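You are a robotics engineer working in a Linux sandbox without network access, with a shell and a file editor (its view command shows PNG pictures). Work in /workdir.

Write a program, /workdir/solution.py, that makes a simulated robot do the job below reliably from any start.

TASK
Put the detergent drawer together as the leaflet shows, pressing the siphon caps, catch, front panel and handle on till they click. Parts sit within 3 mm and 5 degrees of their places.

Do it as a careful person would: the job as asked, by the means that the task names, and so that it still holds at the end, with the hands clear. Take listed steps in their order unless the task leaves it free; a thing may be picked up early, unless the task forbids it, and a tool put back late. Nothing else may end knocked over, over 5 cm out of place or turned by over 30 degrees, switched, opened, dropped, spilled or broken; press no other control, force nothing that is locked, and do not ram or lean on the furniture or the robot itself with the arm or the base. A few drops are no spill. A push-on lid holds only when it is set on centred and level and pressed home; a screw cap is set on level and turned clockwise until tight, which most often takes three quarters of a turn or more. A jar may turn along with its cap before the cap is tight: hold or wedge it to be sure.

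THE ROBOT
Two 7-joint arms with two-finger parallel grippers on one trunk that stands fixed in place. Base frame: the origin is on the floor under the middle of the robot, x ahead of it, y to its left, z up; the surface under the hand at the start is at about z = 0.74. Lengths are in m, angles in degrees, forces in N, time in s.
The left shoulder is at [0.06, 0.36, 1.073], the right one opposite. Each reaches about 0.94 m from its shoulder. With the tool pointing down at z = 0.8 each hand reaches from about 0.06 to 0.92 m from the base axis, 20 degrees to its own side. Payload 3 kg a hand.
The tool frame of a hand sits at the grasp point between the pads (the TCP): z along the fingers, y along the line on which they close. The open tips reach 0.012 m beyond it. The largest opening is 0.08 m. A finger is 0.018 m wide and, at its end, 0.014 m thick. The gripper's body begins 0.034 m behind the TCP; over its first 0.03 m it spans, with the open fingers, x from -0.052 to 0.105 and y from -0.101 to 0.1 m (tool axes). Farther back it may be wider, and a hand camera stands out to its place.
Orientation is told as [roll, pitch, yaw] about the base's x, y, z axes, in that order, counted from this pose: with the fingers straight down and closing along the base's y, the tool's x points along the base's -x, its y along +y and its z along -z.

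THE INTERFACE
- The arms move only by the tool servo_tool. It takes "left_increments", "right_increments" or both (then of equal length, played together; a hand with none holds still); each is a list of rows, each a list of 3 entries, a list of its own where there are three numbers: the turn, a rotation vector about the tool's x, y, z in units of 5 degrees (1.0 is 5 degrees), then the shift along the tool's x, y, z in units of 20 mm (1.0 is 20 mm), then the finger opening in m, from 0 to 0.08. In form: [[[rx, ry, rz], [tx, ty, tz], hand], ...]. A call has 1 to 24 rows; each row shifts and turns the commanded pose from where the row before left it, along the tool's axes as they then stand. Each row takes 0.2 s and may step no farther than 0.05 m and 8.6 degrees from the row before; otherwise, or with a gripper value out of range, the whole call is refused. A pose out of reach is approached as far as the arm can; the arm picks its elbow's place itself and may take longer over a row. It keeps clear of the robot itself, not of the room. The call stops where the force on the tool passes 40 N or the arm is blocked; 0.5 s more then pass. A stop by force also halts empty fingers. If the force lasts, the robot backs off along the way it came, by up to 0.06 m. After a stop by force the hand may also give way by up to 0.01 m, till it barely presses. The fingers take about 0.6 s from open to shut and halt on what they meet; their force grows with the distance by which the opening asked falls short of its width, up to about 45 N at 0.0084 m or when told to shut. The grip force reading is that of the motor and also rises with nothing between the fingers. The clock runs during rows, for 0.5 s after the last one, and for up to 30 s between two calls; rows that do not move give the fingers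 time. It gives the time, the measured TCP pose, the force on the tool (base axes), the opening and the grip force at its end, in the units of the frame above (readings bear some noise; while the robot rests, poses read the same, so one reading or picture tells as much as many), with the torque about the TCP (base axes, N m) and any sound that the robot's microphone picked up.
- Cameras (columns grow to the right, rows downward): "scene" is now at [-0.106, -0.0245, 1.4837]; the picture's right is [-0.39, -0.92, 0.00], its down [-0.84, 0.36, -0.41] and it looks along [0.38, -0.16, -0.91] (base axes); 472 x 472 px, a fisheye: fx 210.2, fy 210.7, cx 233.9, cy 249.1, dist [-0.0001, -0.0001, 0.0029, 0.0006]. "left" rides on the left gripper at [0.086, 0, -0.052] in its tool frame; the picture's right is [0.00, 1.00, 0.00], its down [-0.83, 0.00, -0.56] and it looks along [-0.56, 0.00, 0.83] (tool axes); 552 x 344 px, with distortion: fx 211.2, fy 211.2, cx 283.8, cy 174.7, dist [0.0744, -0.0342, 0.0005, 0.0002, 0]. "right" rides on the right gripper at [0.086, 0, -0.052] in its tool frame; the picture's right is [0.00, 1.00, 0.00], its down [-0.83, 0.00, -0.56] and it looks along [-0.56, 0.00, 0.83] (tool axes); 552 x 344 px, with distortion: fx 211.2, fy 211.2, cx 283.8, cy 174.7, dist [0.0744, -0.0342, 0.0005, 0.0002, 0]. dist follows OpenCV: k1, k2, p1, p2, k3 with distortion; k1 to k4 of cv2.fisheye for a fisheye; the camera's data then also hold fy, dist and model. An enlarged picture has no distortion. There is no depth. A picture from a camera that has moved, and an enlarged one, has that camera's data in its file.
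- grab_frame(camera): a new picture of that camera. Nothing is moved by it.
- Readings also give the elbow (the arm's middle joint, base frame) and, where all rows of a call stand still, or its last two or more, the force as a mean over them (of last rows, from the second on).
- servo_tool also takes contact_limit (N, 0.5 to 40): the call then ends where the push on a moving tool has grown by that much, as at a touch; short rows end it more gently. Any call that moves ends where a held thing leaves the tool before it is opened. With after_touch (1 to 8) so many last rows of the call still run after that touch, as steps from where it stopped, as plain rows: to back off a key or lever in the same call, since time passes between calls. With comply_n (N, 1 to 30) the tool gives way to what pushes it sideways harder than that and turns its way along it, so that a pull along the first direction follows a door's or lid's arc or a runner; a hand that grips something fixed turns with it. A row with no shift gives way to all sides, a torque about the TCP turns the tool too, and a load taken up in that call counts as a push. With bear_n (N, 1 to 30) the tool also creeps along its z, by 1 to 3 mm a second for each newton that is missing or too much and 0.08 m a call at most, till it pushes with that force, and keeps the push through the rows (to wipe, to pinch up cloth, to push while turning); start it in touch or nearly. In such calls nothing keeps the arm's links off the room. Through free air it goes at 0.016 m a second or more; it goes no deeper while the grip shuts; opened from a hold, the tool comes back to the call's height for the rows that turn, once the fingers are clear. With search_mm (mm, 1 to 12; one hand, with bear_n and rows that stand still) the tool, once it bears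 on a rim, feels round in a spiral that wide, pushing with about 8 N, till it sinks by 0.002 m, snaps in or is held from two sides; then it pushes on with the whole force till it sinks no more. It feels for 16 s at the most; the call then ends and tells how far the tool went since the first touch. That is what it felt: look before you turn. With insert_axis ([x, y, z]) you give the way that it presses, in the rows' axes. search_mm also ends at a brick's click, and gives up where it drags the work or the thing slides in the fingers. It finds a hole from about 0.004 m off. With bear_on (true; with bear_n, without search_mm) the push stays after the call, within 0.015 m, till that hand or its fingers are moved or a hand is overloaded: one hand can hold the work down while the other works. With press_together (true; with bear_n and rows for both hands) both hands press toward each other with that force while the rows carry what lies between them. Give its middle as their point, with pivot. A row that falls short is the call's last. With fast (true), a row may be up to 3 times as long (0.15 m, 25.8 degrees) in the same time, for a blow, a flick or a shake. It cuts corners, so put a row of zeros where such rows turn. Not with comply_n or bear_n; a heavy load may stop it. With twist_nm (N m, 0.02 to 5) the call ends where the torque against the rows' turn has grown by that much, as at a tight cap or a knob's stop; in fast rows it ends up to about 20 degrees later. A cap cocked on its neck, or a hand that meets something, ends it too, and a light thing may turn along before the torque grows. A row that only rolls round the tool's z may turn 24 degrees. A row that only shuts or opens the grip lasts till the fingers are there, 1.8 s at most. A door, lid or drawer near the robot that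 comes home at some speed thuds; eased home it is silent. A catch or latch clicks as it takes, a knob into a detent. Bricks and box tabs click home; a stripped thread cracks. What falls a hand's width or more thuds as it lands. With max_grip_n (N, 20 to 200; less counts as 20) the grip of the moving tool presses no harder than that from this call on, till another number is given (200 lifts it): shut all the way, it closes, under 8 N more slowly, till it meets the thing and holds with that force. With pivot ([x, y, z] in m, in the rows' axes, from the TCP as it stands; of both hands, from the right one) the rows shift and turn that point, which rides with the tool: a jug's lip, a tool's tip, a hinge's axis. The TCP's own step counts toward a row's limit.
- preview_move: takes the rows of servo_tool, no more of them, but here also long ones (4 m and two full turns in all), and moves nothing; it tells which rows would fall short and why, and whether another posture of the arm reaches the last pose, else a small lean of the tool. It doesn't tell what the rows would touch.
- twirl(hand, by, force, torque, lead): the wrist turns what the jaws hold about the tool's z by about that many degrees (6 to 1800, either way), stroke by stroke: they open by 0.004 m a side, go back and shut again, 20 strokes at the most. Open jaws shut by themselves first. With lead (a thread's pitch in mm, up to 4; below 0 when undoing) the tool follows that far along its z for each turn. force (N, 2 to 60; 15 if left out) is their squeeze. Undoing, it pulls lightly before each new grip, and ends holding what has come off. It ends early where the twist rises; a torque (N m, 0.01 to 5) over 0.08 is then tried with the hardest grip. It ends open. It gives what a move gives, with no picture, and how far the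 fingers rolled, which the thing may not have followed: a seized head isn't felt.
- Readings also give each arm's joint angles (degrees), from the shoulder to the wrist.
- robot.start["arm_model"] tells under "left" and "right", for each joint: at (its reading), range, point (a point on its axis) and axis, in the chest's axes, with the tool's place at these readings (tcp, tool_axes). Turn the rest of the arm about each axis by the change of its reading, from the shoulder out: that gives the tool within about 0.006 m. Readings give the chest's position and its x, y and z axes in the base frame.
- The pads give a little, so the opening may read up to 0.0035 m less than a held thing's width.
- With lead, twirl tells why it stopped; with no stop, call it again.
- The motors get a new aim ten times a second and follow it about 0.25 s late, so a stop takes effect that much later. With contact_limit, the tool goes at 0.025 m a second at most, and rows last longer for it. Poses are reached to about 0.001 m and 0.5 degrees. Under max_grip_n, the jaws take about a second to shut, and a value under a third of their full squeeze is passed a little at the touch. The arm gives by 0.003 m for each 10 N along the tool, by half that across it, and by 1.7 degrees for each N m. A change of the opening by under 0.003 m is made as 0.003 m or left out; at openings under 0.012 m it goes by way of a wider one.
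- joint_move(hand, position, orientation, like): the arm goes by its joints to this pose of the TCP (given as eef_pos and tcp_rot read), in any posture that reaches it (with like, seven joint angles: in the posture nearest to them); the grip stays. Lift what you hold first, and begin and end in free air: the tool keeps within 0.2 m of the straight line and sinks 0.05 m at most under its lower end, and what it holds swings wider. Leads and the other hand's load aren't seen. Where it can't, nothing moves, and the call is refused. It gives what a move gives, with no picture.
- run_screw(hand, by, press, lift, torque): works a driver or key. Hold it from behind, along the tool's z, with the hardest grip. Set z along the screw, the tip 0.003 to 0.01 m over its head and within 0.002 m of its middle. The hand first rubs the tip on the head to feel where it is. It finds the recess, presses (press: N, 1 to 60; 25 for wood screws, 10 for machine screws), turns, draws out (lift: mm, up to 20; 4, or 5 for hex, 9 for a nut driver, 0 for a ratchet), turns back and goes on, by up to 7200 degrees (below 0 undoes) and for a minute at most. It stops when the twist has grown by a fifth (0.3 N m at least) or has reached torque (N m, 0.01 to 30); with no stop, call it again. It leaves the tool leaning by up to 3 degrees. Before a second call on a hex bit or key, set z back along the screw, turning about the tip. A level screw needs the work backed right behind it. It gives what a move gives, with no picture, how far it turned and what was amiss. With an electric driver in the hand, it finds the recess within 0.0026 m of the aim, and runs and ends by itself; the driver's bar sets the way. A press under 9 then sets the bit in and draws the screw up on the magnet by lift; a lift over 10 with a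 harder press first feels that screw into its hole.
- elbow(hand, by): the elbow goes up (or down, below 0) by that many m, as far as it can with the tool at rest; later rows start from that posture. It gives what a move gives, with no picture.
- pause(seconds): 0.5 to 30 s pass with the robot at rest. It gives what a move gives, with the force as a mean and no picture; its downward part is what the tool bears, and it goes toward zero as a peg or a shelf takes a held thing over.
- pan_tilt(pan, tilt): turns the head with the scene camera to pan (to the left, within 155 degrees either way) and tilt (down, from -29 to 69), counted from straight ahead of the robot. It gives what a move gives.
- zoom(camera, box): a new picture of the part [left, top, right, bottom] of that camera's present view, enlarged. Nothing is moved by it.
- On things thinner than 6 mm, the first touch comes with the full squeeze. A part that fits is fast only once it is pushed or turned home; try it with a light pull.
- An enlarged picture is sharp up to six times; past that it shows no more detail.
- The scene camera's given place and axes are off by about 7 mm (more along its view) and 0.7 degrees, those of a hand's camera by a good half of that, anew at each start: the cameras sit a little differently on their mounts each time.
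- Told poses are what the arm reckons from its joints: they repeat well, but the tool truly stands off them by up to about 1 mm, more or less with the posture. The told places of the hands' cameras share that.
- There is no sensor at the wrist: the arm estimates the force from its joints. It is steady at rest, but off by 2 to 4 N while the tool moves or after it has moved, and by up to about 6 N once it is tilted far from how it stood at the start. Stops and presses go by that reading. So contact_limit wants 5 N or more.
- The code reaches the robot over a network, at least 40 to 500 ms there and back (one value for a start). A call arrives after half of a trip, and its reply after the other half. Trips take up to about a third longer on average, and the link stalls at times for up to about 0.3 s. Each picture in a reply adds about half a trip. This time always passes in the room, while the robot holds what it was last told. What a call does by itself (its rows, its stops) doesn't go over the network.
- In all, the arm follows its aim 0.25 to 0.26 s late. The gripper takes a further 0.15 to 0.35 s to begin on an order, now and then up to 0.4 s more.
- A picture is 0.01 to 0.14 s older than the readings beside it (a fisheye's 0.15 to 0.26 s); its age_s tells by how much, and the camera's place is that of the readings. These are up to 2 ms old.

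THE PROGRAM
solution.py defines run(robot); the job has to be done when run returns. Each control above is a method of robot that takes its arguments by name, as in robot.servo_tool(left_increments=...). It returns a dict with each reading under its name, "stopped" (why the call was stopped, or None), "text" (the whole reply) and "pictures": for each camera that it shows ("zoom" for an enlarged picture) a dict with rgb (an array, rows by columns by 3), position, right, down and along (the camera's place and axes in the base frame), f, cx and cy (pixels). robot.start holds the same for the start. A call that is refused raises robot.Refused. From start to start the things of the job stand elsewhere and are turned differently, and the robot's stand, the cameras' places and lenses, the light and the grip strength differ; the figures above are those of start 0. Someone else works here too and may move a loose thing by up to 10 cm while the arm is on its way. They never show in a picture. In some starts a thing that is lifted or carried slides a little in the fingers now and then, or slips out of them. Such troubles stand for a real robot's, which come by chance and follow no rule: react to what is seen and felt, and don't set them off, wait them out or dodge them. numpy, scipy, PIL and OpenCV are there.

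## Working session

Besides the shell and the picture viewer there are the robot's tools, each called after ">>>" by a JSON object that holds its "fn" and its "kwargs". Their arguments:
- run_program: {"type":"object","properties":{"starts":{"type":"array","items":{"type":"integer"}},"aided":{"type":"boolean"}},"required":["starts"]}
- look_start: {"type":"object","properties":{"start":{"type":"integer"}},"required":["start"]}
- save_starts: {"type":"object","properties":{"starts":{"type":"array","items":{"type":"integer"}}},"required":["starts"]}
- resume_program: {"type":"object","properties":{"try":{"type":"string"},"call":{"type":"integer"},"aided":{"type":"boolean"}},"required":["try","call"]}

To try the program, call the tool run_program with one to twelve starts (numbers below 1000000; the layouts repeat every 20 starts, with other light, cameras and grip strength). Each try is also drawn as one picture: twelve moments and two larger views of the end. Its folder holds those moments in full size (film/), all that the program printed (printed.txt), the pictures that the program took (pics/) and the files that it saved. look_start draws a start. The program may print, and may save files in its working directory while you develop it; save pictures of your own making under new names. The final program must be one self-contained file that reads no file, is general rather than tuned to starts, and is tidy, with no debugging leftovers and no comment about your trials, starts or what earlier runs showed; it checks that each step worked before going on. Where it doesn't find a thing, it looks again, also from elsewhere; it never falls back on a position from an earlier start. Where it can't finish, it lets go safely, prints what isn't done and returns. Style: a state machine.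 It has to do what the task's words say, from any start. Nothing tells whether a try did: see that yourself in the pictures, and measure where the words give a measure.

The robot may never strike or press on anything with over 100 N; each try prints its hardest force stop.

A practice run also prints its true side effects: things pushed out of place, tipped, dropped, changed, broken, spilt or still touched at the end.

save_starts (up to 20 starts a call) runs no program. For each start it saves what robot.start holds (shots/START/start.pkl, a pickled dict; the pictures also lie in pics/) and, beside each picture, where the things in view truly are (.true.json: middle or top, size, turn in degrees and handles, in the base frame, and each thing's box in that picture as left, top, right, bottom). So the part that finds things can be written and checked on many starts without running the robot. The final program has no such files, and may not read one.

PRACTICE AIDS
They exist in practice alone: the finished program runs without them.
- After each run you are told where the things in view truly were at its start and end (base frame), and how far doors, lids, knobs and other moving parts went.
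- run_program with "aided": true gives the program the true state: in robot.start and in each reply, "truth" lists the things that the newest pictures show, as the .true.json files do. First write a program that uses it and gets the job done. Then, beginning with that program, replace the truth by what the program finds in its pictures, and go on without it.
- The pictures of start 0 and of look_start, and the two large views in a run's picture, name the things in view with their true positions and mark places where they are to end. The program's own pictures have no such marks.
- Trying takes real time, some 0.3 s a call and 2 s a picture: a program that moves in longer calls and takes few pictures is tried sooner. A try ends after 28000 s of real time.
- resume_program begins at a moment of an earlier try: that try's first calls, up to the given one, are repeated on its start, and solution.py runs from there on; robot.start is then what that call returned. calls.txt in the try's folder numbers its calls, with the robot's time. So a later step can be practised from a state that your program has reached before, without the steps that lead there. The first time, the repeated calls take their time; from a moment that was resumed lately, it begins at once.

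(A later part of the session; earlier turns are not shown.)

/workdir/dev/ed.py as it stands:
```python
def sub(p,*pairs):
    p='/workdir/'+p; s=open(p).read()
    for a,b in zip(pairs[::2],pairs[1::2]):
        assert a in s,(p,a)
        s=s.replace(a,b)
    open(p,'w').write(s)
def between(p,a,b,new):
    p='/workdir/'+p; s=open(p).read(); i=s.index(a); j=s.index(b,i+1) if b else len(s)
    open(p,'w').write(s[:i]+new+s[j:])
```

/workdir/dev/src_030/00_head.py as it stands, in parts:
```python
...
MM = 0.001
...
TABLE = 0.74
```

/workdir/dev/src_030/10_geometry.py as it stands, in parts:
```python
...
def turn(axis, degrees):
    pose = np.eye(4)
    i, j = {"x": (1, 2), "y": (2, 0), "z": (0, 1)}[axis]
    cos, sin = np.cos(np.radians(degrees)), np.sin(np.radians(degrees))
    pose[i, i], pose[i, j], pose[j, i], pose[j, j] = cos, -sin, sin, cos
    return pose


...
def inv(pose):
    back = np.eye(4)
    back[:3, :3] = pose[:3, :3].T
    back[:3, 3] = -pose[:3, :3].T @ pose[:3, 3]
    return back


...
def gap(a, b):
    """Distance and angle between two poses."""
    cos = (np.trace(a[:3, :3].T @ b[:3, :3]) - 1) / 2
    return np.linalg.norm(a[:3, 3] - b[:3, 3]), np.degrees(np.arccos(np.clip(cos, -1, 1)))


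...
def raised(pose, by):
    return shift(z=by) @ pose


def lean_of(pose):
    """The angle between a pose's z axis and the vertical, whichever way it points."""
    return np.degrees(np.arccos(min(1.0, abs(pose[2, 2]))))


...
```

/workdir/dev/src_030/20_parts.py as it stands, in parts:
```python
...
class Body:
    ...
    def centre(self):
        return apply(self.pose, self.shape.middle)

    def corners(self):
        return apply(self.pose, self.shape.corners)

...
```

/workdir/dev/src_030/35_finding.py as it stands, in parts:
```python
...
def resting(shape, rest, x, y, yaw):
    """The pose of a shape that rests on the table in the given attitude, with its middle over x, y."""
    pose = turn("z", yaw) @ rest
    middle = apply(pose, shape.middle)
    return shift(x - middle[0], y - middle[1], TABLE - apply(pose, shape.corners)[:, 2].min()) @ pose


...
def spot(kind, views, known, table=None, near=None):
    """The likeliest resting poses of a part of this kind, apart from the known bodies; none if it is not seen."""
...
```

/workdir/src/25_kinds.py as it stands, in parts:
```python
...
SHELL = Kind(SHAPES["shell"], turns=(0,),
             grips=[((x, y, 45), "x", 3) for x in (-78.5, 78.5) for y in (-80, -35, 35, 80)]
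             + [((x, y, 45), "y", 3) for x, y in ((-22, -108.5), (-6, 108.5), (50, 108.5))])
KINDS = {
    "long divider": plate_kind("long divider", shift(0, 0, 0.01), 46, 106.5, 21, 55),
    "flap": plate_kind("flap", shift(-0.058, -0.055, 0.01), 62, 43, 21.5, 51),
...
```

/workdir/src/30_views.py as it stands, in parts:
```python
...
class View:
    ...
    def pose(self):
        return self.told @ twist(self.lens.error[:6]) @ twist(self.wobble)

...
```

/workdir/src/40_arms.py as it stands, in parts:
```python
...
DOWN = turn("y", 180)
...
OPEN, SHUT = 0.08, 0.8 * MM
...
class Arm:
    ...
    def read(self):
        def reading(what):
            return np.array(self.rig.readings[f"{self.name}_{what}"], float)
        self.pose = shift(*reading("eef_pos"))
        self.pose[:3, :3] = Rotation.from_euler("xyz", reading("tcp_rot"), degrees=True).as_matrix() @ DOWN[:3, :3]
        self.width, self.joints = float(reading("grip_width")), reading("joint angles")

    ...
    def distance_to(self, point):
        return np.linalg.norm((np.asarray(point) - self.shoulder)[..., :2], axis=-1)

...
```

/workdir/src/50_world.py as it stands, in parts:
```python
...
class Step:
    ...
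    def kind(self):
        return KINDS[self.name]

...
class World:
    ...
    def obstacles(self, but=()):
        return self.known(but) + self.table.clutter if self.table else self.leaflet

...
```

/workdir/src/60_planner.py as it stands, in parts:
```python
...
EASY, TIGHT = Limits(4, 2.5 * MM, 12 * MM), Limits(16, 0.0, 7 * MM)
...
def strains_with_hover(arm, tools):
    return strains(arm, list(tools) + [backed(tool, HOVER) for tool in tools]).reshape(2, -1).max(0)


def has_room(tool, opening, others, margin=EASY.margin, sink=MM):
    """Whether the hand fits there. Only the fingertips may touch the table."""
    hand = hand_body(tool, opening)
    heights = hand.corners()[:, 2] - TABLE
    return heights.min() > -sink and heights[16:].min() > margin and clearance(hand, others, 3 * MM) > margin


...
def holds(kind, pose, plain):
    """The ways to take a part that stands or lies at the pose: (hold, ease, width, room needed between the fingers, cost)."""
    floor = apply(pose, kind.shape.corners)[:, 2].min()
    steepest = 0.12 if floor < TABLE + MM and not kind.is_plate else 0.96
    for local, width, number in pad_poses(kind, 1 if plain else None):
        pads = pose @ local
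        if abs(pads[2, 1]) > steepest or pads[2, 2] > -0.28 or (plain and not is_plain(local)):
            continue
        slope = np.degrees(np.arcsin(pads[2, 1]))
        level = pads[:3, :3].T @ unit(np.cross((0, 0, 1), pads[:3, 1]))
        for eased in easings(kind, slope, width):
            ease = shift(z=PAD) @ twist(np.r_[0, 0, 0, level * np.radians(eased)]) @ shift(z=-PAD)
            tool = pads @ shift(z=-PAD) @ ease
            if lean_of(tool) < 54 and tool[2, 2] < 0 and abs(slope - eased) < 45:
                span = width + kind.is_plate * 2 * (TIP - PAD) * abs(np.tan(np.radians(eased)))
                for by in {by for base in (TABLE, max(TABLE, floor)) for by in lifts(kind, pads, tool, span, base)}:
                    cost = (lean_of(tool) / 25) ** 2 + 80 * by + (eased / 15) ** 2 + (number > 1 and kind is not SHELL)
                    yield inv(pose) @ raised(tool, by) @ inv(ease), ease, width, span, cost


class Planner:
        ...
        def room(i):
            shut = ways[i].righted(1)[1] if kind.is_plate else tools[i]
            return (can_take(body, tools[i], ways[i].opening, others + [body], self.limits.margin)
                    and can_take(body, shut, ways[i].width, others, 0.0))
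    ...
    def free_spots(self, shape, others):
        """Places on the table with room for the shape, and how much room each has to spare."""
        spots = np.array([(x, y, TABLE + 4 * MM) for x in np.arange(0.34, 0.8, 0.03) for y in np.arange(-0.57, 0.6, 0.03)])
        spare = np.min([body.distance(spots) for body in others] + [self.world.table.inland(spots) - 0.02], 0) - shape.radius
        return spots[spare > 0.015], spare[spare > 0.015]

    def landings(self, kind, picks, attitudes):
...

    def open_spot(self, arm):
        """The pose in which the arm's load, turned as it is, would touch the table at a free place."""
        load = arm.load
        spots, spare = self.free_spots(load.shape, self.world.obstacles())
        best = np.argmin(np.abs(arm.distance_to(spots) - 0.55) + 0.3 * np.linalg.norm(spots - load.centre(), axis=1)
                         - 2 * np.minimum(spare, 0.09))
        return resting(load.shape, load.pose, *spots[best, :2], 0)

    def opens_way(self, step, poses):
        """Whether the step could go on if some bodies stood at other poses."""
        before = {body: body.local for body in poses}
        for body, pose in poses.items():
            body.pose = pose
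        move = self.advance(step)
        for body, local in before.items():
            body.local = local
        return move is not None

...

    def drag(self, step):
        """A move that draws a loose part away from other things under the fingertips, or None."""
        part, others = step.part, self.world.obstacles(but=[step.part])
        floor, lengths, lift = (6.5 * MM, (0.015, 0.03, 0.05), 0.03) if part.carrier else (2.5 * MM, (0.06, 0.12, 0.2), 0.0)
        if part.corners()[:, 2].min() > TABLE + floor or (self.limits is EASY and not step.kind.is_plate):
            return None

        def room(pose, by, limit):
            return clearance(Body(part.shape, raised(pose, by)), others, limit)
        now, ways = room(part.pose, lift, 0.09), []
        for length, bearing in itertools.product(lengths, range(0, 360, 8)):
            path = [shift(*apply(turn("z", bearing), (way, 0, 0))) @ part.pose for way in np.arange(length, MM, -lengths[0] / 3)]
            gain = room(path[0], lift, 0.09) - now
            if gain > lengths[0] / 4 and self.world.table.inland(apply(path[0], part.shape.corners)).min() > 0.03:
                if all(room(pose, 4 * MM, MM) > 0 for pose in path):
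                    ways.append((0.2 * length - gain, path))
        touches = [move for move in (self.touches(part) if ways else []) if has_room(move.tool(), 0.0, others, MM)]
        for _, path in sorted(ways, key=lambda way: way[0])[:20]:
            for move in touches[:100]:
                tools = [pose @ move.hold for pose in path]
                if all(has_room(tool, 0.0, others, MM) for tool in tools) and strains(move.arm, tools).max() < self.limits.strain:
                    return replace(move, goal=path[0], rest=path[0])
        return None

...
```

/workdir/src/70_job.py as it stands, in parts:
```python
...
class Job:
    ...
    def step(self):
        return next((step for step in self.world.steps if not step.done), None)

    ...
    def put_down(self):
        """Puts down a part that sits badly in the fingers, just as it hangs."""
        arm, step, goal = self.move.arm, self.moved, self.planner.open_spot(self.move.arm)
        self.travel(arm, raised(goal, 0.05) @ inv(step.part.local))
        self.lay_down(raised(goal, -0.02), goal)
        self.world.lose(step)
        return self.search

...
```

```bash
cd /workdir && cat > /tmp/e.py <<'E'
exec(open('/workdir/dev/ed.py').read())
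sub('src/25_kinds.py','46, 106.5, 21, 55)','46, 106.5, 21, 57)')
sub('src/60_planner.py',
'''                    cost = (lean_of(tool) / 25) ** 2 + 80 * by + (eased / 15) ** 2 + (number > 1 and kind is not SHELL)
''','''                    cost = (lean_of(tool) / 25) ** 2 + 80 * by + (eased / 15) ** 2
                    cost += (number > 1 and kind is not SHELL) * (1 + (local[0, 3] / 0.06) ** 2)
''',
'''        """Places on the table with room for the shape, and how much room each has to spare."""
''','''        """The places on the table with the most room for the shape, and how much room each has to spare."""
''',
'''        return spots[spare > 0.015], spare[spare > 0.015]
''','''        roomy = spare > min(0.015, spare.max() - 0.01)
        return spots[roomy], spare[roomy]
''')
between('src/60_planner.py','    def open_spot(self, arm):','    def opens_way(',
'''    def open_spot(self, arm):
        """The pose in which the arm's load would touch the table at a free place, with the hand upright."""
        load, others = arm.load, self.world.obstacles()
        spots, spare = self.free_spots(load.shape, others)
        awkward = np.abs(arm.distance_to(spots) - 0.55) + 0.3 * np.linalg.norm(spots - load.centre(), axis=1) - 2 * np.minimum(spare, 0.09)
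        goals = [resting(load.shape, DOWN @ load.local, *spot[:2], yaw) for spot in spots[np.argsort(awkward)[:12]] for yaw in range(0, 360, 45)]
        tools = [raised(goal, 0.01) @ inv(load.local) for goal in goals]
        faults = [strain + gap(tool, arm.pose)[1] / 180 + 100 * (not has_room(tool, OPEN, others, sink=0.03))
                  for tool, strain in zip(tools, strains_with_hover(arm, tools))]
        return goals[np.argmin(faults)]

''')
between('src/60_planner.py','    def drag(self, step):','        def room(pose, by, limit):',
'''    def drag(self, step):
        """A move that draws a loose part away from other things under the fingertips, or None.
        The shell would go along with anything but a cap that rolls."""
        part, others = step.part, self.world.obstacles(but=[step.part])
        floor, lengths, lift, bearings = 2.5 * MM, (0.06, 0.12, 0.2), 0.0, range(0, 360, 8)
        if part.carrier and step.name == "cap":
            floor, lengths, lift = 6.5 * MM, (0.015, 0.03, 0.05), 0.03
            bearings = [bearing for bearing in bearings if abs(turn("z", bearing)[:, 0] @ part.pose[:, 2]) < 0.6]
        if part.corners()[:, 2].min() > TABLE + floor or (self.limits is EASY and not step.kind.is_plate):
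            return None

''')
sub('src/60_planner.py','itertools.product(lengths, range(0, 360, 8))','itertools.product(lengths, bearings)')
sub('src/70_job.py','"""Puts down a part that sits badly in the fingers, just as it hangs."""','"""Puts down a part that sits badly in the fingers."""')
E
python3 /tmp/e.py; ls runs/032_start140/s*search.pkl | tr '\n' ' '; python3 dev/t_case.py 030_start140:s183_search:4 032_start140:s270_set:4 032_start140:s324_search:4 032_start140:s343_search:4 032_start140:s395_search:4 032_start140:s598_search:0 032_start140:s640_search:0
```

```text
runs/032_start140/s1038_search.pkl runs/032_start140/s286_search.pkl runs/032_start140/s324_search.pkl runs/032_start140/s343_search.pkl runs/032_start140/s360_search.pkl runs/032_start140/s395_search.pkl runs/032_start140/s413_search.pkl runs/032_start140/s452_search.pkl runs/032_start140/s466_search.pkl runs/032_start140/s503_search.pkl runs/032_start140/s576_search.pkl runs/032_start140/s599_search.pkl runs/032_start140/s638_search.pkl runs/032_start140/s679_search.pkl runs/032_start140/s702_search.pkl runs/032_start140/s740_search.pkl runs/032_start140/s764_search.pkl 030_start140:s183_search:4 cap drag left [10. 11.] TIGHT 28s
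032_start140:s270_set:4 cap NO PLAN TIGHT 43s
032_start140:s324_search:4 cap drag left [-14.   5.] TIGHT 19s
032_start140:s343_search:4 cap NO PLAN TIGHT 27s
032_start140:s395_search:4 cap NO PLAN TIGHT 39sTraceback (most recent call last):
  File "/workdir/dev/t_case.py", line 12, in <module>
    run,snap,idx=a.split(':'); w,P=offline(run,snap); s=w.steps[int(idx)]; t=time.time()
                                   ~~~~~~~^^^^^^^^^^
  File "<string>", line 22, in offline
IndexError: list index out of range
```

```bash
cd /workdir && wc -l src/*.py && ls runs | tail -20 && cat dev/t_case.py
```

```text
Panel needs the wall trick (jams on wall top at 48).
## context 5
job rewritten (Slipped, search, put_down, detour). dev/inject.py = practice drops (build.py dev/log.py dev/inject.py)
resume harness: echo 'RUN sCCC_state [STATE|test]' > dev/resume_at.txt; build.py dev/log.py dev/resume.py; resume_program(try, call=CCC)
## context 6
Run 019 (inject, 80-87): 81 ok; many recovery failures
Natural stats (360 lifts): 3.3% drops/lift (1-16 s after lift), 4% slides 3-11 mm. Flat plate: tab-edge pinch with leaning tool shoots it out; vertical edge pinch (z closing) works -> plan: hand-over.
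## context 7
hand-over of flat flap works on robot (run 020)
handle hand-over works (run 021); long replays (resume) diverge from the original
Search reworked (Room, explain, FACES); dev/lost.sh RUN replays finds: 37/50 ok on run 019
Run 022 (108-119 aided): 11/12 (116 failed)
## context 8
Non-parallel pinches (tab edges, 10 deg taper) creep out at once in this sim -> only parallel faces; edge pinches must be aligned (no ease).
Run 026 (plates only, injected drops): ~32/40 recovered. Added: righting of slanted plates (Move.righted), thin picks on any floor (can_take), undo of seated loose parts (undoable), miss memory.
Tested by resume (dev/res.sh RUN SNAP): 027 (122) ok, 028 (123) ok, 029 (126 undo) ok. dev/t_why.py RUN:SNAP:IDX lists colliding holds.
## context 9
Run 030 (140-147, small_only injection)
    23 src/00_head.py
   159 src/10_geometry.py
   129 src/20_parts.py
    96 src/25_kinds.py
   309 src/30_views.py
   164 src/35_finding.py
   140 src/37_search.py
   256 src/40_arms.py
   183 src/50_world.py
   480 src/60_planner.py
   448 src/70_job.py
  2387 total
026_start125
026_start126
026_start127
026_start129
026_start130
026_start135
026_start139
027_start122
028_start123
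029_start126
030_start140
030_start141
030_start142
030_start143
030_start144
030_start145
030_start146
030_start147
031_start140
032_start140
"""usage: t_case.py RUN:SNAP:STEPINDEX ...  plans from logged snapshots"""
exec(open('/workdir/dev/replay.py').read())
def describe(m,w):
    if m is None: return 'NO PLAN'
    if m.body is w.shell: return 'slide'
    if not m.width: return 'drag %s %s'%(m.arm.name,((m.goal-m.body.pose)[:2,3]*1e3).round())
    s="%s %s w%.0f lean %.0f ease %.0f hold %s"%([x.name for x in w.steps if x.part is m.body][0],m.arm.name[0],m.width*1e3,lean_of(m.tool()),gap(m.ease,np.eye(4))[1],show(m.hold))
    if m.then: return s+' HAND %.0f/%.0f at %s -> %s %s'%(lean_of(m.goal@m.hold),lean_of(m.goal@m.then.hold),(m.goal[:3,3]*100).round(),show(m.then.hold),'seat early %.0f'%(m.then.early*1e3) if m.then.goal is None else 'down')
    return s+(' seat early %.0f'%(m.early*1e3) if m.goal is None else ' down '+show(m.rest))
if __name__=='__main__':
  for a in sys.argv[1:]:
    run,snap,idx=a.split(':'); w,P=offline(run,snap); s=w.steps[int(idx)]; t=time.time()
    if s.askew and (np.abs(apply(inv(w.shell.pose),s.part.centre()))<w.shell.shape.high)[:2].all(): s.part.ride(w.shell)
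    m=P.plan(s); print(a,s.name,describe(m,w),'easy' if P.limits is EASY else 'TIGHT','%.0fs'%(time.time()-t),flush=True)
```

```bash
cd /workdir && cat src/00_head.py src/10_geometry.py src/20_parts.py src/25_kinds.py
```

```text
"""Assembles the detergent drawer with two arms, guided by the hand cameras.

Every part is modelled as a union of convex pieces. Parts are found by colour and outline, and
measured by fitting the model's edges to enlarged pictures; the same fit calibrates the cameras.
A state machine then takes the leaflet's steps in order and checks each before going on.
Lengths are in m (models in mm), angles in degrees unless a name says otherwise.
"""
import collections
import contextlib
import functools
import itertools
import re
from dataclasses import dataclass, field, replace

import cv2
import numpy as np
from scipy.linalg import block_diag
from scipy.spatial import ConvexHull
from scipy.spatial.transform import Rotation

MM = 0.001
HANDS = ("left", "right")
TABLE = 0.74


# ---------------------------------------------------------------- poses and shapes

def shift(x=0.0, y=0.0, z=0.0):
    pose = np.eye(4)
    pose[:3, 3] = x, y, z
    return pose


def turn(axis, degrees):
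    pose = np.eye(4)
    i, j = {"x": (1, 2), "y": (2, 0), "z": (0, 1)}[axis]
    cos, sin = np.cos(np.radians(degrees)), np.sin(np.radians(degrees))
    pose[i, i], pose[i, j], pose[j, i], pose[j, j] = cos, -sin, sin, cos
    return pose


def twist(step):
    """The pose made by a shift (m) and a rotation vector (radians)."""
    pose = shift(*step[:3])
    pose[:3, :3] = cv2.Rodrigues(np.array(step[3:6], float))[0]
    return pose


def untwist(pose):
    return np.r_[pose[:3, 3], Rotation.from_matrix(pose[:3, :3]).as_rotvec()]


def inv(pose):
    back = np.eye(4)
    back[:3, :3] = pose[:3, :3].T
    back[:3, 3] = -pose[:3, :3].T @ pose[:3, 3]
    return back


def apply(pose, points):
    return np.asarray(points) @ pose[:3, :3].T + pose[:3, 3]


def gap(a, b):
    """Distance and angle between two poses."""
    cos = (np.trace(a[:3, :3].T @ b[:3, :3]) - 1) / 2
    return np.linalg.norm(a[:3, 3] - b[:3, 3]), np.degrees(np.arccos(np.clip(cos, -1, 1)))


def heading(pose):
    return np.degrees(np.arctan2(pose[1, 0], pose[0, 0]))


def raised(pose, by):
    return shift(z=by) @ pose


def lean_of(pose):
    """The angle between a pose's z axis and the vertical, whichever way it points."""
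    return np.degrees(np.arccos(min(1.0, abs(pose[2, 2]))))


def on_table(x, y, yaw):
    return shift(x, y, TABLE) @ turn("z", yaw)


def unit(vectors):
    return vectors / (np.linalg.norm(vectors, axis=-1, keepdims=True) + 1e-12)


def box(x, y, z):
    return np.array(list(itertools.product(x, y, z)), float)


def prism(outline, axis, ends):
    """An outline in the two other axes, drawn out along the given one."""
    return np.array([np.insert(np.array(p, float), "xyz".index(axis), e) for p in outline for e in ends])


def mirrored(half):
    return list(half) + [(-a, b) for a, b in half]


def round_piece(rings, x=0.0, y=0.0, sides=20):
    """An upright body of revolution through the given (radius, height) rings."""
    angles = np.arange(sides) * 2 * np.pi / sides
    return np.array([(x + r * np.cos(a), y + r * np.sin(a), z) for r, z in rings for a in angles])


def both(piece, axis):
    """A piece and its mirror image."""
    return [piece, piece * np.where(np.arange(3) == "xyz".index(axis), -1, 1)]


class Shape:
    """A union of convex pieces (corners in mm), with sample points along its outer edges."""

    def __init__(self, pieces, colour=None, step=2.0, unsure=()):
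        self.colour = colour
        self.pieces = [np.asarray(p) * MM for p in list(pieces) + list(unsure)]
        self.hulls = hulls = [ConvexHull(p) for p in self.pieces]
        planes = [np.unique(h.equations.round(7), axis=0) for h in hulls]
        self.planes = np.vstack(planes)
        self.first = np.cumsum([0] + [len(p) for p in planes[:-1]])
        self.corners = np.vstack(self.pieces)
        self.low, self.high = self.corners.min(0), self.corners.max(0)
        self.middle = (self.low + self.high) / 2
        self.radius = np.linalg.norm(self.corners - self.middle, axis=1).max()
        self.step = step * MM
        edges = np.vstack([self._edge_samples(h) for h in hulls[:len(pieces)]])
        self.outline = edges[:, :3]
        point, _, one, two = np.split(edges, 4, axis=1)
        outer = np.ones(len(edges), bool)
        for a, b in ((one, two), (two, one)):
            inward = unit(a * (a * b).sum(1, keepdims=True) - b)
            outer &= self.distance(point + (a + inward) * 0.1 * MM) > 0
            outer &= self.distance(point + (0.1 * b - 0.05 * a) * MM) > 0
        self.points, self.tangents, self.one, self.two = np.split(edges[outer], 4, axis=1)
        self.sharp = (self.one * self.two).sum(1) < 0.6

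    def _edge_samples(self, hull):
        rows = []
        for i, (corners, neighbours) in enumerate(zip(hull.simplices, hull.neighbors)):
            for k, j in enumerate(neighbours):
                one, two = hull.equations[i, :3], hull.equations[j, :3]
                if j > i and one @ two < 0.9995:
                    a, b = hull.points[np.delete(corners, k)]
                    count = max(1, round(np.linalg.norm(b - a) / self.step))
                    rows += [np.r_[a + (b - a) * (n + 0.5) / count, unit(b - a), one, two] for n in range(count)]
        return np.array(rows)

    def distance(self, points):
        """A lower bound of each point's distance from the shape; below zero inside it."""
        heights = points @ self.planes[:, :3].T + self.planes[:, 3]
        return np.maximum.reduceat(heights, self.first, axis=1).min(1)

    def blocks(self, points, eye, margin=0.0):
        """How far along the way from each point to the eye the shape, grown by the margin, ends; 0 if it is missed."""
        share = np.zeros(len(points))
        rays = unit(points - eye)
        toward = self.middle - eye
        near = np.linalg.norm(toward - rays * (rays @ toward)[:, None], axis=1) < self.radius + 2 * abs(margin)
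        if near.any():
            planes = self.planes.astype(np.float32)
            here = points[near].astype(np.float32) @ planes[:, :3].T + (planes[:, 3] - np.float32(margin))
            slope = (planes[:, :3] @ eye + planes[:, 3] - margin).astype(np.float32) - here
            slope[np.abs(slope) < 1e-9] = 1e-9
            crossing = -here / slope
            enter = np.maximum(np.maximum.reduceat(np.where(slope < 0, crossing, 0), self.first, axis=1), 0)
            leave = np.minimum(np.minimum.reduceat(np.where(slope > 0, crossing, 1), self.first, axis=1), 1)
            share[near] = np.where(enter < leave, leave, 0).max(1)
        return share

    def surface(self, count, random):
        """About so many points spread over the outer faces, their normals and the area that each stands for."""
        triangles = np.vstack([hull.points[hull.simplices] for hull in self.hulls])
        normals = np.vstack([hull.equations[:, :3] for hull in self.hulls])
        areas = np.linalg.norm(np.cross(*(triangles[:, 1:] - triangles[:, :1]).transpose(1, 0, 2)), axis=1).cumsum() / 2
        index = np.searchsorted(areas, (np.arange(count) + 0.5) * areas[-1] / count)
        points = (random.dirichlet((1, 1, 1), count)[:, :, None] * triangles[index]).sum(1)
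        outer = self.distance(points + 0.1 * MM * normals[index]) > 0
        return points[outer], normals[index][outer], areas[-1] / count


# ---------------------------------------------------------------- the parts

# Colours as (log red/green, log blue/green), counted from white.
WHITE, MAT, WOOD = (0.0, 0.0), (-0.23, -0.15), (0.22, -0.32)
BLUE, TEAL, PURPLE = (-0.6, 0.38), (-0.8, 0.0), (0.22, 0.47)
COLOURS = (WHITE, MAT, WOOD, BLUE, TEAL, PURPLE)


def slot_ribs(depth_axis, depth, low, high, at=0.0):
    """Two upright ribs with a flared 4 mm slot between them."""
    half = [(2, low), (5, low), (5, high), (4, high), (2, high - 5)]
    return [prism([(at + side * a, z) for a, z in half], depth_axis, depth) for side in (-1, 1)]


def grip_tab(base, low, high):
    return mirrored([(base, low), (base - 2.3, high - 4), (base - 3.7, high - 1.2), (base - 6.8, high)])


def shell_shape():
    pieces = [box((-77, 77), (-107, 107), (0, 4))]
    pieces += both(box((77, 80), (-105, 105), (0, 50)), "x") + both(box((-75, 75), (107, 110), (0, 50)), "y")
    corner = prism([(75, 107), (77, 105), (80, 105), (79.5, 107.3), (77.3, 109.5), (75, 110)], "z", (0, 50))
    pieces += [p for c in both(corner, "x") for p in both(c, "y")]
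    pieces += both(box((80, 83.4), (-90, 107), (30, 34)), "x")
    for side in (-1, 1):
        pieces += slot_ribs("y", (side * 101, side * 107), 4, 48, at=12)
        pieces += slot_ribs("x", (side * 71, side * 77), 4, 48)
        pieces.append(box((side * 50 - 2, side * 50 + 2), (-114, -110), (4, 42)))
        head = mirrored([(7, 4), (7, 38), (4, 44)])
        pieces.append(prism([(side * 50 + a, z) for a, z in head], "y", (-116.6, -113.8)))
        pieces.append(box((side * 16.2 - 36.1, side * 16.2 - 33.9), (103, 107), (20, 48)))
    for y in (70, -55):
        pieces += [round_piece([(8.5, 4), (8.5, 6)], 45, y, 12), round_piece([(5, 6), (5, 27), (3.5, 31)], 45, y, 12)]
    return Shape(pieces, WHITE, 3.0)


def plate_pieces(half, tab):
    body = mirrored([(half - 3, 0), (half, 4), (half, 43.5), (half - 1.5, 45)])
    return [prism(body, "y", (-1.5, 1.5)), prism(grip_tab(tab, 45, 62), "y", (-1.5, 1.5))]


def panel_shape():
    pieces = [prism(mirrored([(91, 0), (93.8, 1.2), (95, 4), (95, 53)]), "y", (-3.5, 3.5))]
    pieces += both(prism([(39.5, 53), (95, 53), (95, 72), (93.8, 74.8), (91, 76), (39.5, 76)], "y", (-3.5, 3.5)), "x")
    for channel in ((39.3, 47.4), (52.6, 60.7)):
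        pieces += both(box(channel, (3.5, 10.6), (0, 42)), "x")
    pieces += both(box((39.3, 60.7), (3.5, 10.6), (42, 45.5)), "x")
    return Shape(pieces, WHITE, 3.0)


def insert_shape():
    top = mirrored([(19, -52), (31, -40), (31, 40), (19, 52)])
    pieces = [prism(top, "z", (39, 42)), prism(grip_tab(19.5, 42, 60), "x", (-2, 2))]
    return Shape(pieces + both(box((26.8, 30), (-32, 32), (0, 39)), "x"), PURPLE)


def handle_shape():
    pieces = [box((-46, 46), (12, 14.5), (0, 28)), box((-46, 46), (1.5, 4), (0, 28)), box((-39, 39), (4, 12), (5, 28))]
    pieces += [box((-33, 33), (-14.5, -10.5), (18, 26))] + both(box((37, 41), (-6.5, 1.5), (18, 26)), "x")
    for bend in ([(33, -14.5), (36, -13.9), (38.7, -12.2), (35.8, -9.3), (33, -10.5)],
                 [(38.7, -12.2), (40.4, -9.5), (41, -6.5), (37, -6.5), (35.8, -9.3)]):
        pieces += both(prism(bend, "z", (18, 26)), "x")
    return Shape(pieces, WHITE)


def catch_shape():
    leg = prism([(3.6, 0), (8, 0), (8, 17), (2, 17), (2, 3.5)], "x", (-14, 14))
    ridge = prism([(-4, 27), (4, 27), (0, 31)], "x", (-8, 8))
    return Shape(both(leg, "y") + [box((-14, 14), (-8, 8), (17, 27)), ridge], TEAL, 1.2)


def holder_shape():
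    jaws = []
    for x, y, half, inner, high in ((-58, -55, 24, 2, 24), (57.5, -55, 23, 2, 24), (0, 0, 75, 2, 24), (0, 55, 83, 4, 34)):
        for a, b in itertools.product((-1, 1), repeat=2):
            jaws.append(box((x + a * half - 6, x + a * half + 6), (y + b * inner, y + b * (inner + 5)), (10, high)))
    return Shape([box((-115, 115), (-80, 80), (0, 10))], WOOD, 4.0, unsure=jaws)


SHAPES = {
    "shell": shell_shape(),
    "holder": holder_shape(),
    "leaflet": Shape([prism([(0, 0), (130, 265), (193, 0)], "y", (-210, 210))], WHITE, 8.0),
    "long divider": Shape(plate_pieces(106.5, 21) + slot_ribs("y", (-6.5, 6.5), 0, 44), WHITE, 3.0),
    "short divider": Shape(plate_pieces(31, 17), WHITE),
    "flap": Shape(plate_pieces(43, 21.5), BLUE),
    "cap": Shape([round_piece([(8, 0), (8, 29)], sides=28), round_piece([(10.5, 29), (10.5, 33)], sides=28)], BLUE, 1.5),
    "insert": insert_shape(),
    "catch": catch_shape(),
    "panel": panel_shape(),
    "handle": handle_shape(),
}


class Body:
    """A shape at a pose. It may ride on a carrier (a body or an arm), whose moves it then follows."""

    def __init__(self, shape, local, carrier=None):
        self.shape, self.local, self.carrier = shape, local, carrier

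    @property
    def pose(self):
        return self.local if self.carrier is None else self.carrier.pose @ self.local

    @pose.setter
    def pose(self, pose):
        self.local = pose if self.carrier is None else inv(self.carrier.pose) @ pose

    def ride(self, carrier):
        pose, self.carrier = self.pose, carrier
        self.pose = pose

    def centre(self):
        return apply(self.pose, self.shape.middle)

    def corners(self):
        return apply(self.pose, self.shape.corners)

    def blocks(self, points, eye, margin=0.0):
        back = inv(self.pose)
        return self.shape.blocks(apply(back, points), apply(back, eye), margin)

    def hides(self, points, eye, margin=-0.15 * MM):
        return self.blocks(points, eye, margin) > 0

    def distance(self, points):
        return self.shape.distance(apply(inv(self.pose), points))


@dataclass(eq=False)
class Kind:
    """What is known of one kind of part. Lengths are in mm."""
    shape: Shape
    grips: list                 # (middle of the pads, axis of closing, width); the first is the plain one, for seating
    turns: tuple = (0, 180)     # yaws that leave it looking the same
    rests: list = ()            # the attitudes it rests in on the table, each with the yaws to try
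    falls: list = ()            # further such attitudes, which only a fall brings about
    stand: np.ndarray = None    # a plate's place in the holder
    entry: float = 0.0          # how far above its seat it first meets the drawer
    loose: float = 0.0          # how far above its seat it may be let go
    bite: float = 0.0           # for a part that clicks: below this height it is in its guides
    detour: tuple = ()          # (backward offset, height) points that it passes on its way down
    crown: tuple = ()           # where fingertips can press it home

    @property
    def is_plate(self):
        return self.stand is not None

    def lying(self):
        """The attitudes in which it rests on a side."""
        return [rest @ turn("z", spin) for rest, _ in self.rests if lean_of(rest) > 45 for spin in self.turns]

    def standing(self):
        """The upright attitude, if it can stand on its own."""
        return [rest for rest, _ in self.rests if rest[2, 2] > 0.9]

    def nearest(self, pose, to):
        """Of the poses in which the part looks the same, the one that is turned the least from the other."""
        return min((pose @ turn("z", spin) for spin in self.turns), key=lambda same: gap(same, to)[1])

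    def distinct(self, bodies, count):
        """The first so many of the bodies that differ clearly from each other."""
        kept = []
        for body in bodies:
            alike = (np.linalg.norm(body.centre() - other.centre()) < 0.25 * self.shape.radius
                     and gap(self.nearest(body.pose, other.pose), other.pose)[1] < 30 for other in kept)
            if len(kept) < count and not any(alike):
                kept.append(body)
        return kept


def rests(*attitudes):
    return [(turn(axis, degrees), np.arange(0, span, 15)) for axis, degrees, span in attitudes]


def plate_kind(name, stand, entry, half, tab, depth):
    """A plate may be pinched by its faces near the rim, or from edge to edge."""
    grips = [((0, 0, z), "y", 3) for z in (depth, 57)] + [((half - 7, 0, 22), "y", 3)]
    grips += [((x, 0, z), "y", 3) for x in (half - 9, 0.55 * half) for z in (7, 38)]
    grips += [((x, 0, 31), "z", 62) for x in (0, 12)] + [((x, 0, 22.5), "z", 45) for x in np.arange(tab + 12, half, 19)]
    grips += [((0, 0, z), "x", 2 * half) for z in (9, 22, 35) if half < 35]
    return Kind(SHAPES[name], grips, rests=rests(("x", 90, 360)), stand=stand, entry=entry, loose=26, crown=(0, 0, 62))


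SHELL = Kind(SHAPES["shell"], turns=(0,),
             grips=[((x, y, 45), "x", 3) for x in (-78.5, 78.5) for y in (-80, -35, 35, 80)]
             + [((x, y, 45), "y", 3) for x, y in ((-22, -108.5), (-6, 108.5), (50, 108.5))])
KINDS = {
    "long divider": plate_kind("long divider", shift(0, 0, 0.01), 46, 106.5, 21, 57),
    "flap": plate_kind("flap", shift(-0.058, -0.055, 0.01), 62, 43, 21.5, 51),
    "short divider": plate_kind("short divider", shift(0.0575, -0.055, 0.01), 62, 31, 17, 51),
    "cap": Kind(SHAPES["cap"], [((0, 0, 27.5), "x", 21), ((0, 0, 12), "x", 16), ((0, 0, 16.5), "z", 33)],
                tuple(range(0, 360, 30)), rests(("x", 0, 1), ("x", 85, 360), ("x", 180, 1)),
                entry=24, loose=12, bite=17, crown=(0, 0, 33)),
    "insert": Kind(SHAPES["insert"], [((0, 0, 54.5), "x", 4), ((0, 0, 24), "x", 60), ((0, 30, 36), "x", 62), ((28.4, 0, 7), "x", 3),
                                      ((28.4, 0, 20), "y", 64), ((0, 44, 40.5), "z", 3)],
                   rests=rests(("x", 0, 180), ("y", 88.5, 360)), falls=rests(("y", 148.2, 360), ("x", 62.9, 360)),
                   entry=46, loose=20, crown=(0, 0, 60)),
    "catch": Kind(SHAPES["catch"], [((0, 0, 20), "y", 16), ((0, 0, 22), "x", 28), ((0, 0, 12), "y", 16), ((0, 0, 15.5), "z", 31)],
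                  rests=rests(("x", 0, 180), ("x", 90, 360), ("y", 90, 360)), entry=17, loose=8, bite=12, crown=(0, 0, 31)),
    "panel": Kind(SHAPES["panel"], [((0, 0, 46.5), "y", 7), ((0, 0, 26.5), "z", 53), ((0, 0, 7), "y", 7)]
                  + [((side * 67.25, 0, 66), "x", 55.5) for side in (-1, 1)]
                  + [((side * x, 0, z), "y", 7) for side in (-1, 1) for x, z in ((52, 69), (86, 69), (86, 9))],
                  (0,), rests(("x", 0, 360), ("x", 90, 360), ("x", -90, 360)), stand=shift(0, 0.055, 0.01), entry=48, loose=28, bite=34,
                  detour=((-2, 52), (-2, 45), (2, 45), (2, 44.5), (1, 38)), crown=(0, 0, 53)),
    "handle": Kind(SHAPES["handle"], [((x, 0, 20), "y", 29) for x in (0, -25, 25)] + [((x, 0, 13), "yz", 39) for x in (-25, 25)]
                   + [((x, 8, z), axis, width) for x in (0, -32, 32) for z, axis, width in ((14, "z", 28), (7, "y", 13))],
                   (0,), rests(("x", 0, 360), ("x", -90, 360), ("x", 180, 360)), rests(("x", 48.4, 360)),
                   entry=28, loose=12, bite=20, crown=(0, 8, 28)),
}

# The leaflet's steps: the picture that shows it, the part, and its seat in the frame of the shell (front toward -y).
LEAFLET = [
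    (2, "long divider", shift(0.012, 0, 0.004) @ turn("z", 90)),
    (3, "flap", shift(-0.03325, 0, 0.004)),
    (3, "short divider", shift(0.04525, 0, 0.004)),
    (4, "cap", shift(0.045, 0.07, 0.007)),
    (4, "cap", shift(0.045, -0.055, 0.007)),
    (5, "insert", shift(0.04525, -0.05425, 0.004)),
    (6, "catch", shift(-0.035, 0.1085, 0.033)),
    (7, "panel", shift(0, -0.12125, 0.002)),
    (8, "handle", shift(0, -0.12925, 0.05)),
]
```

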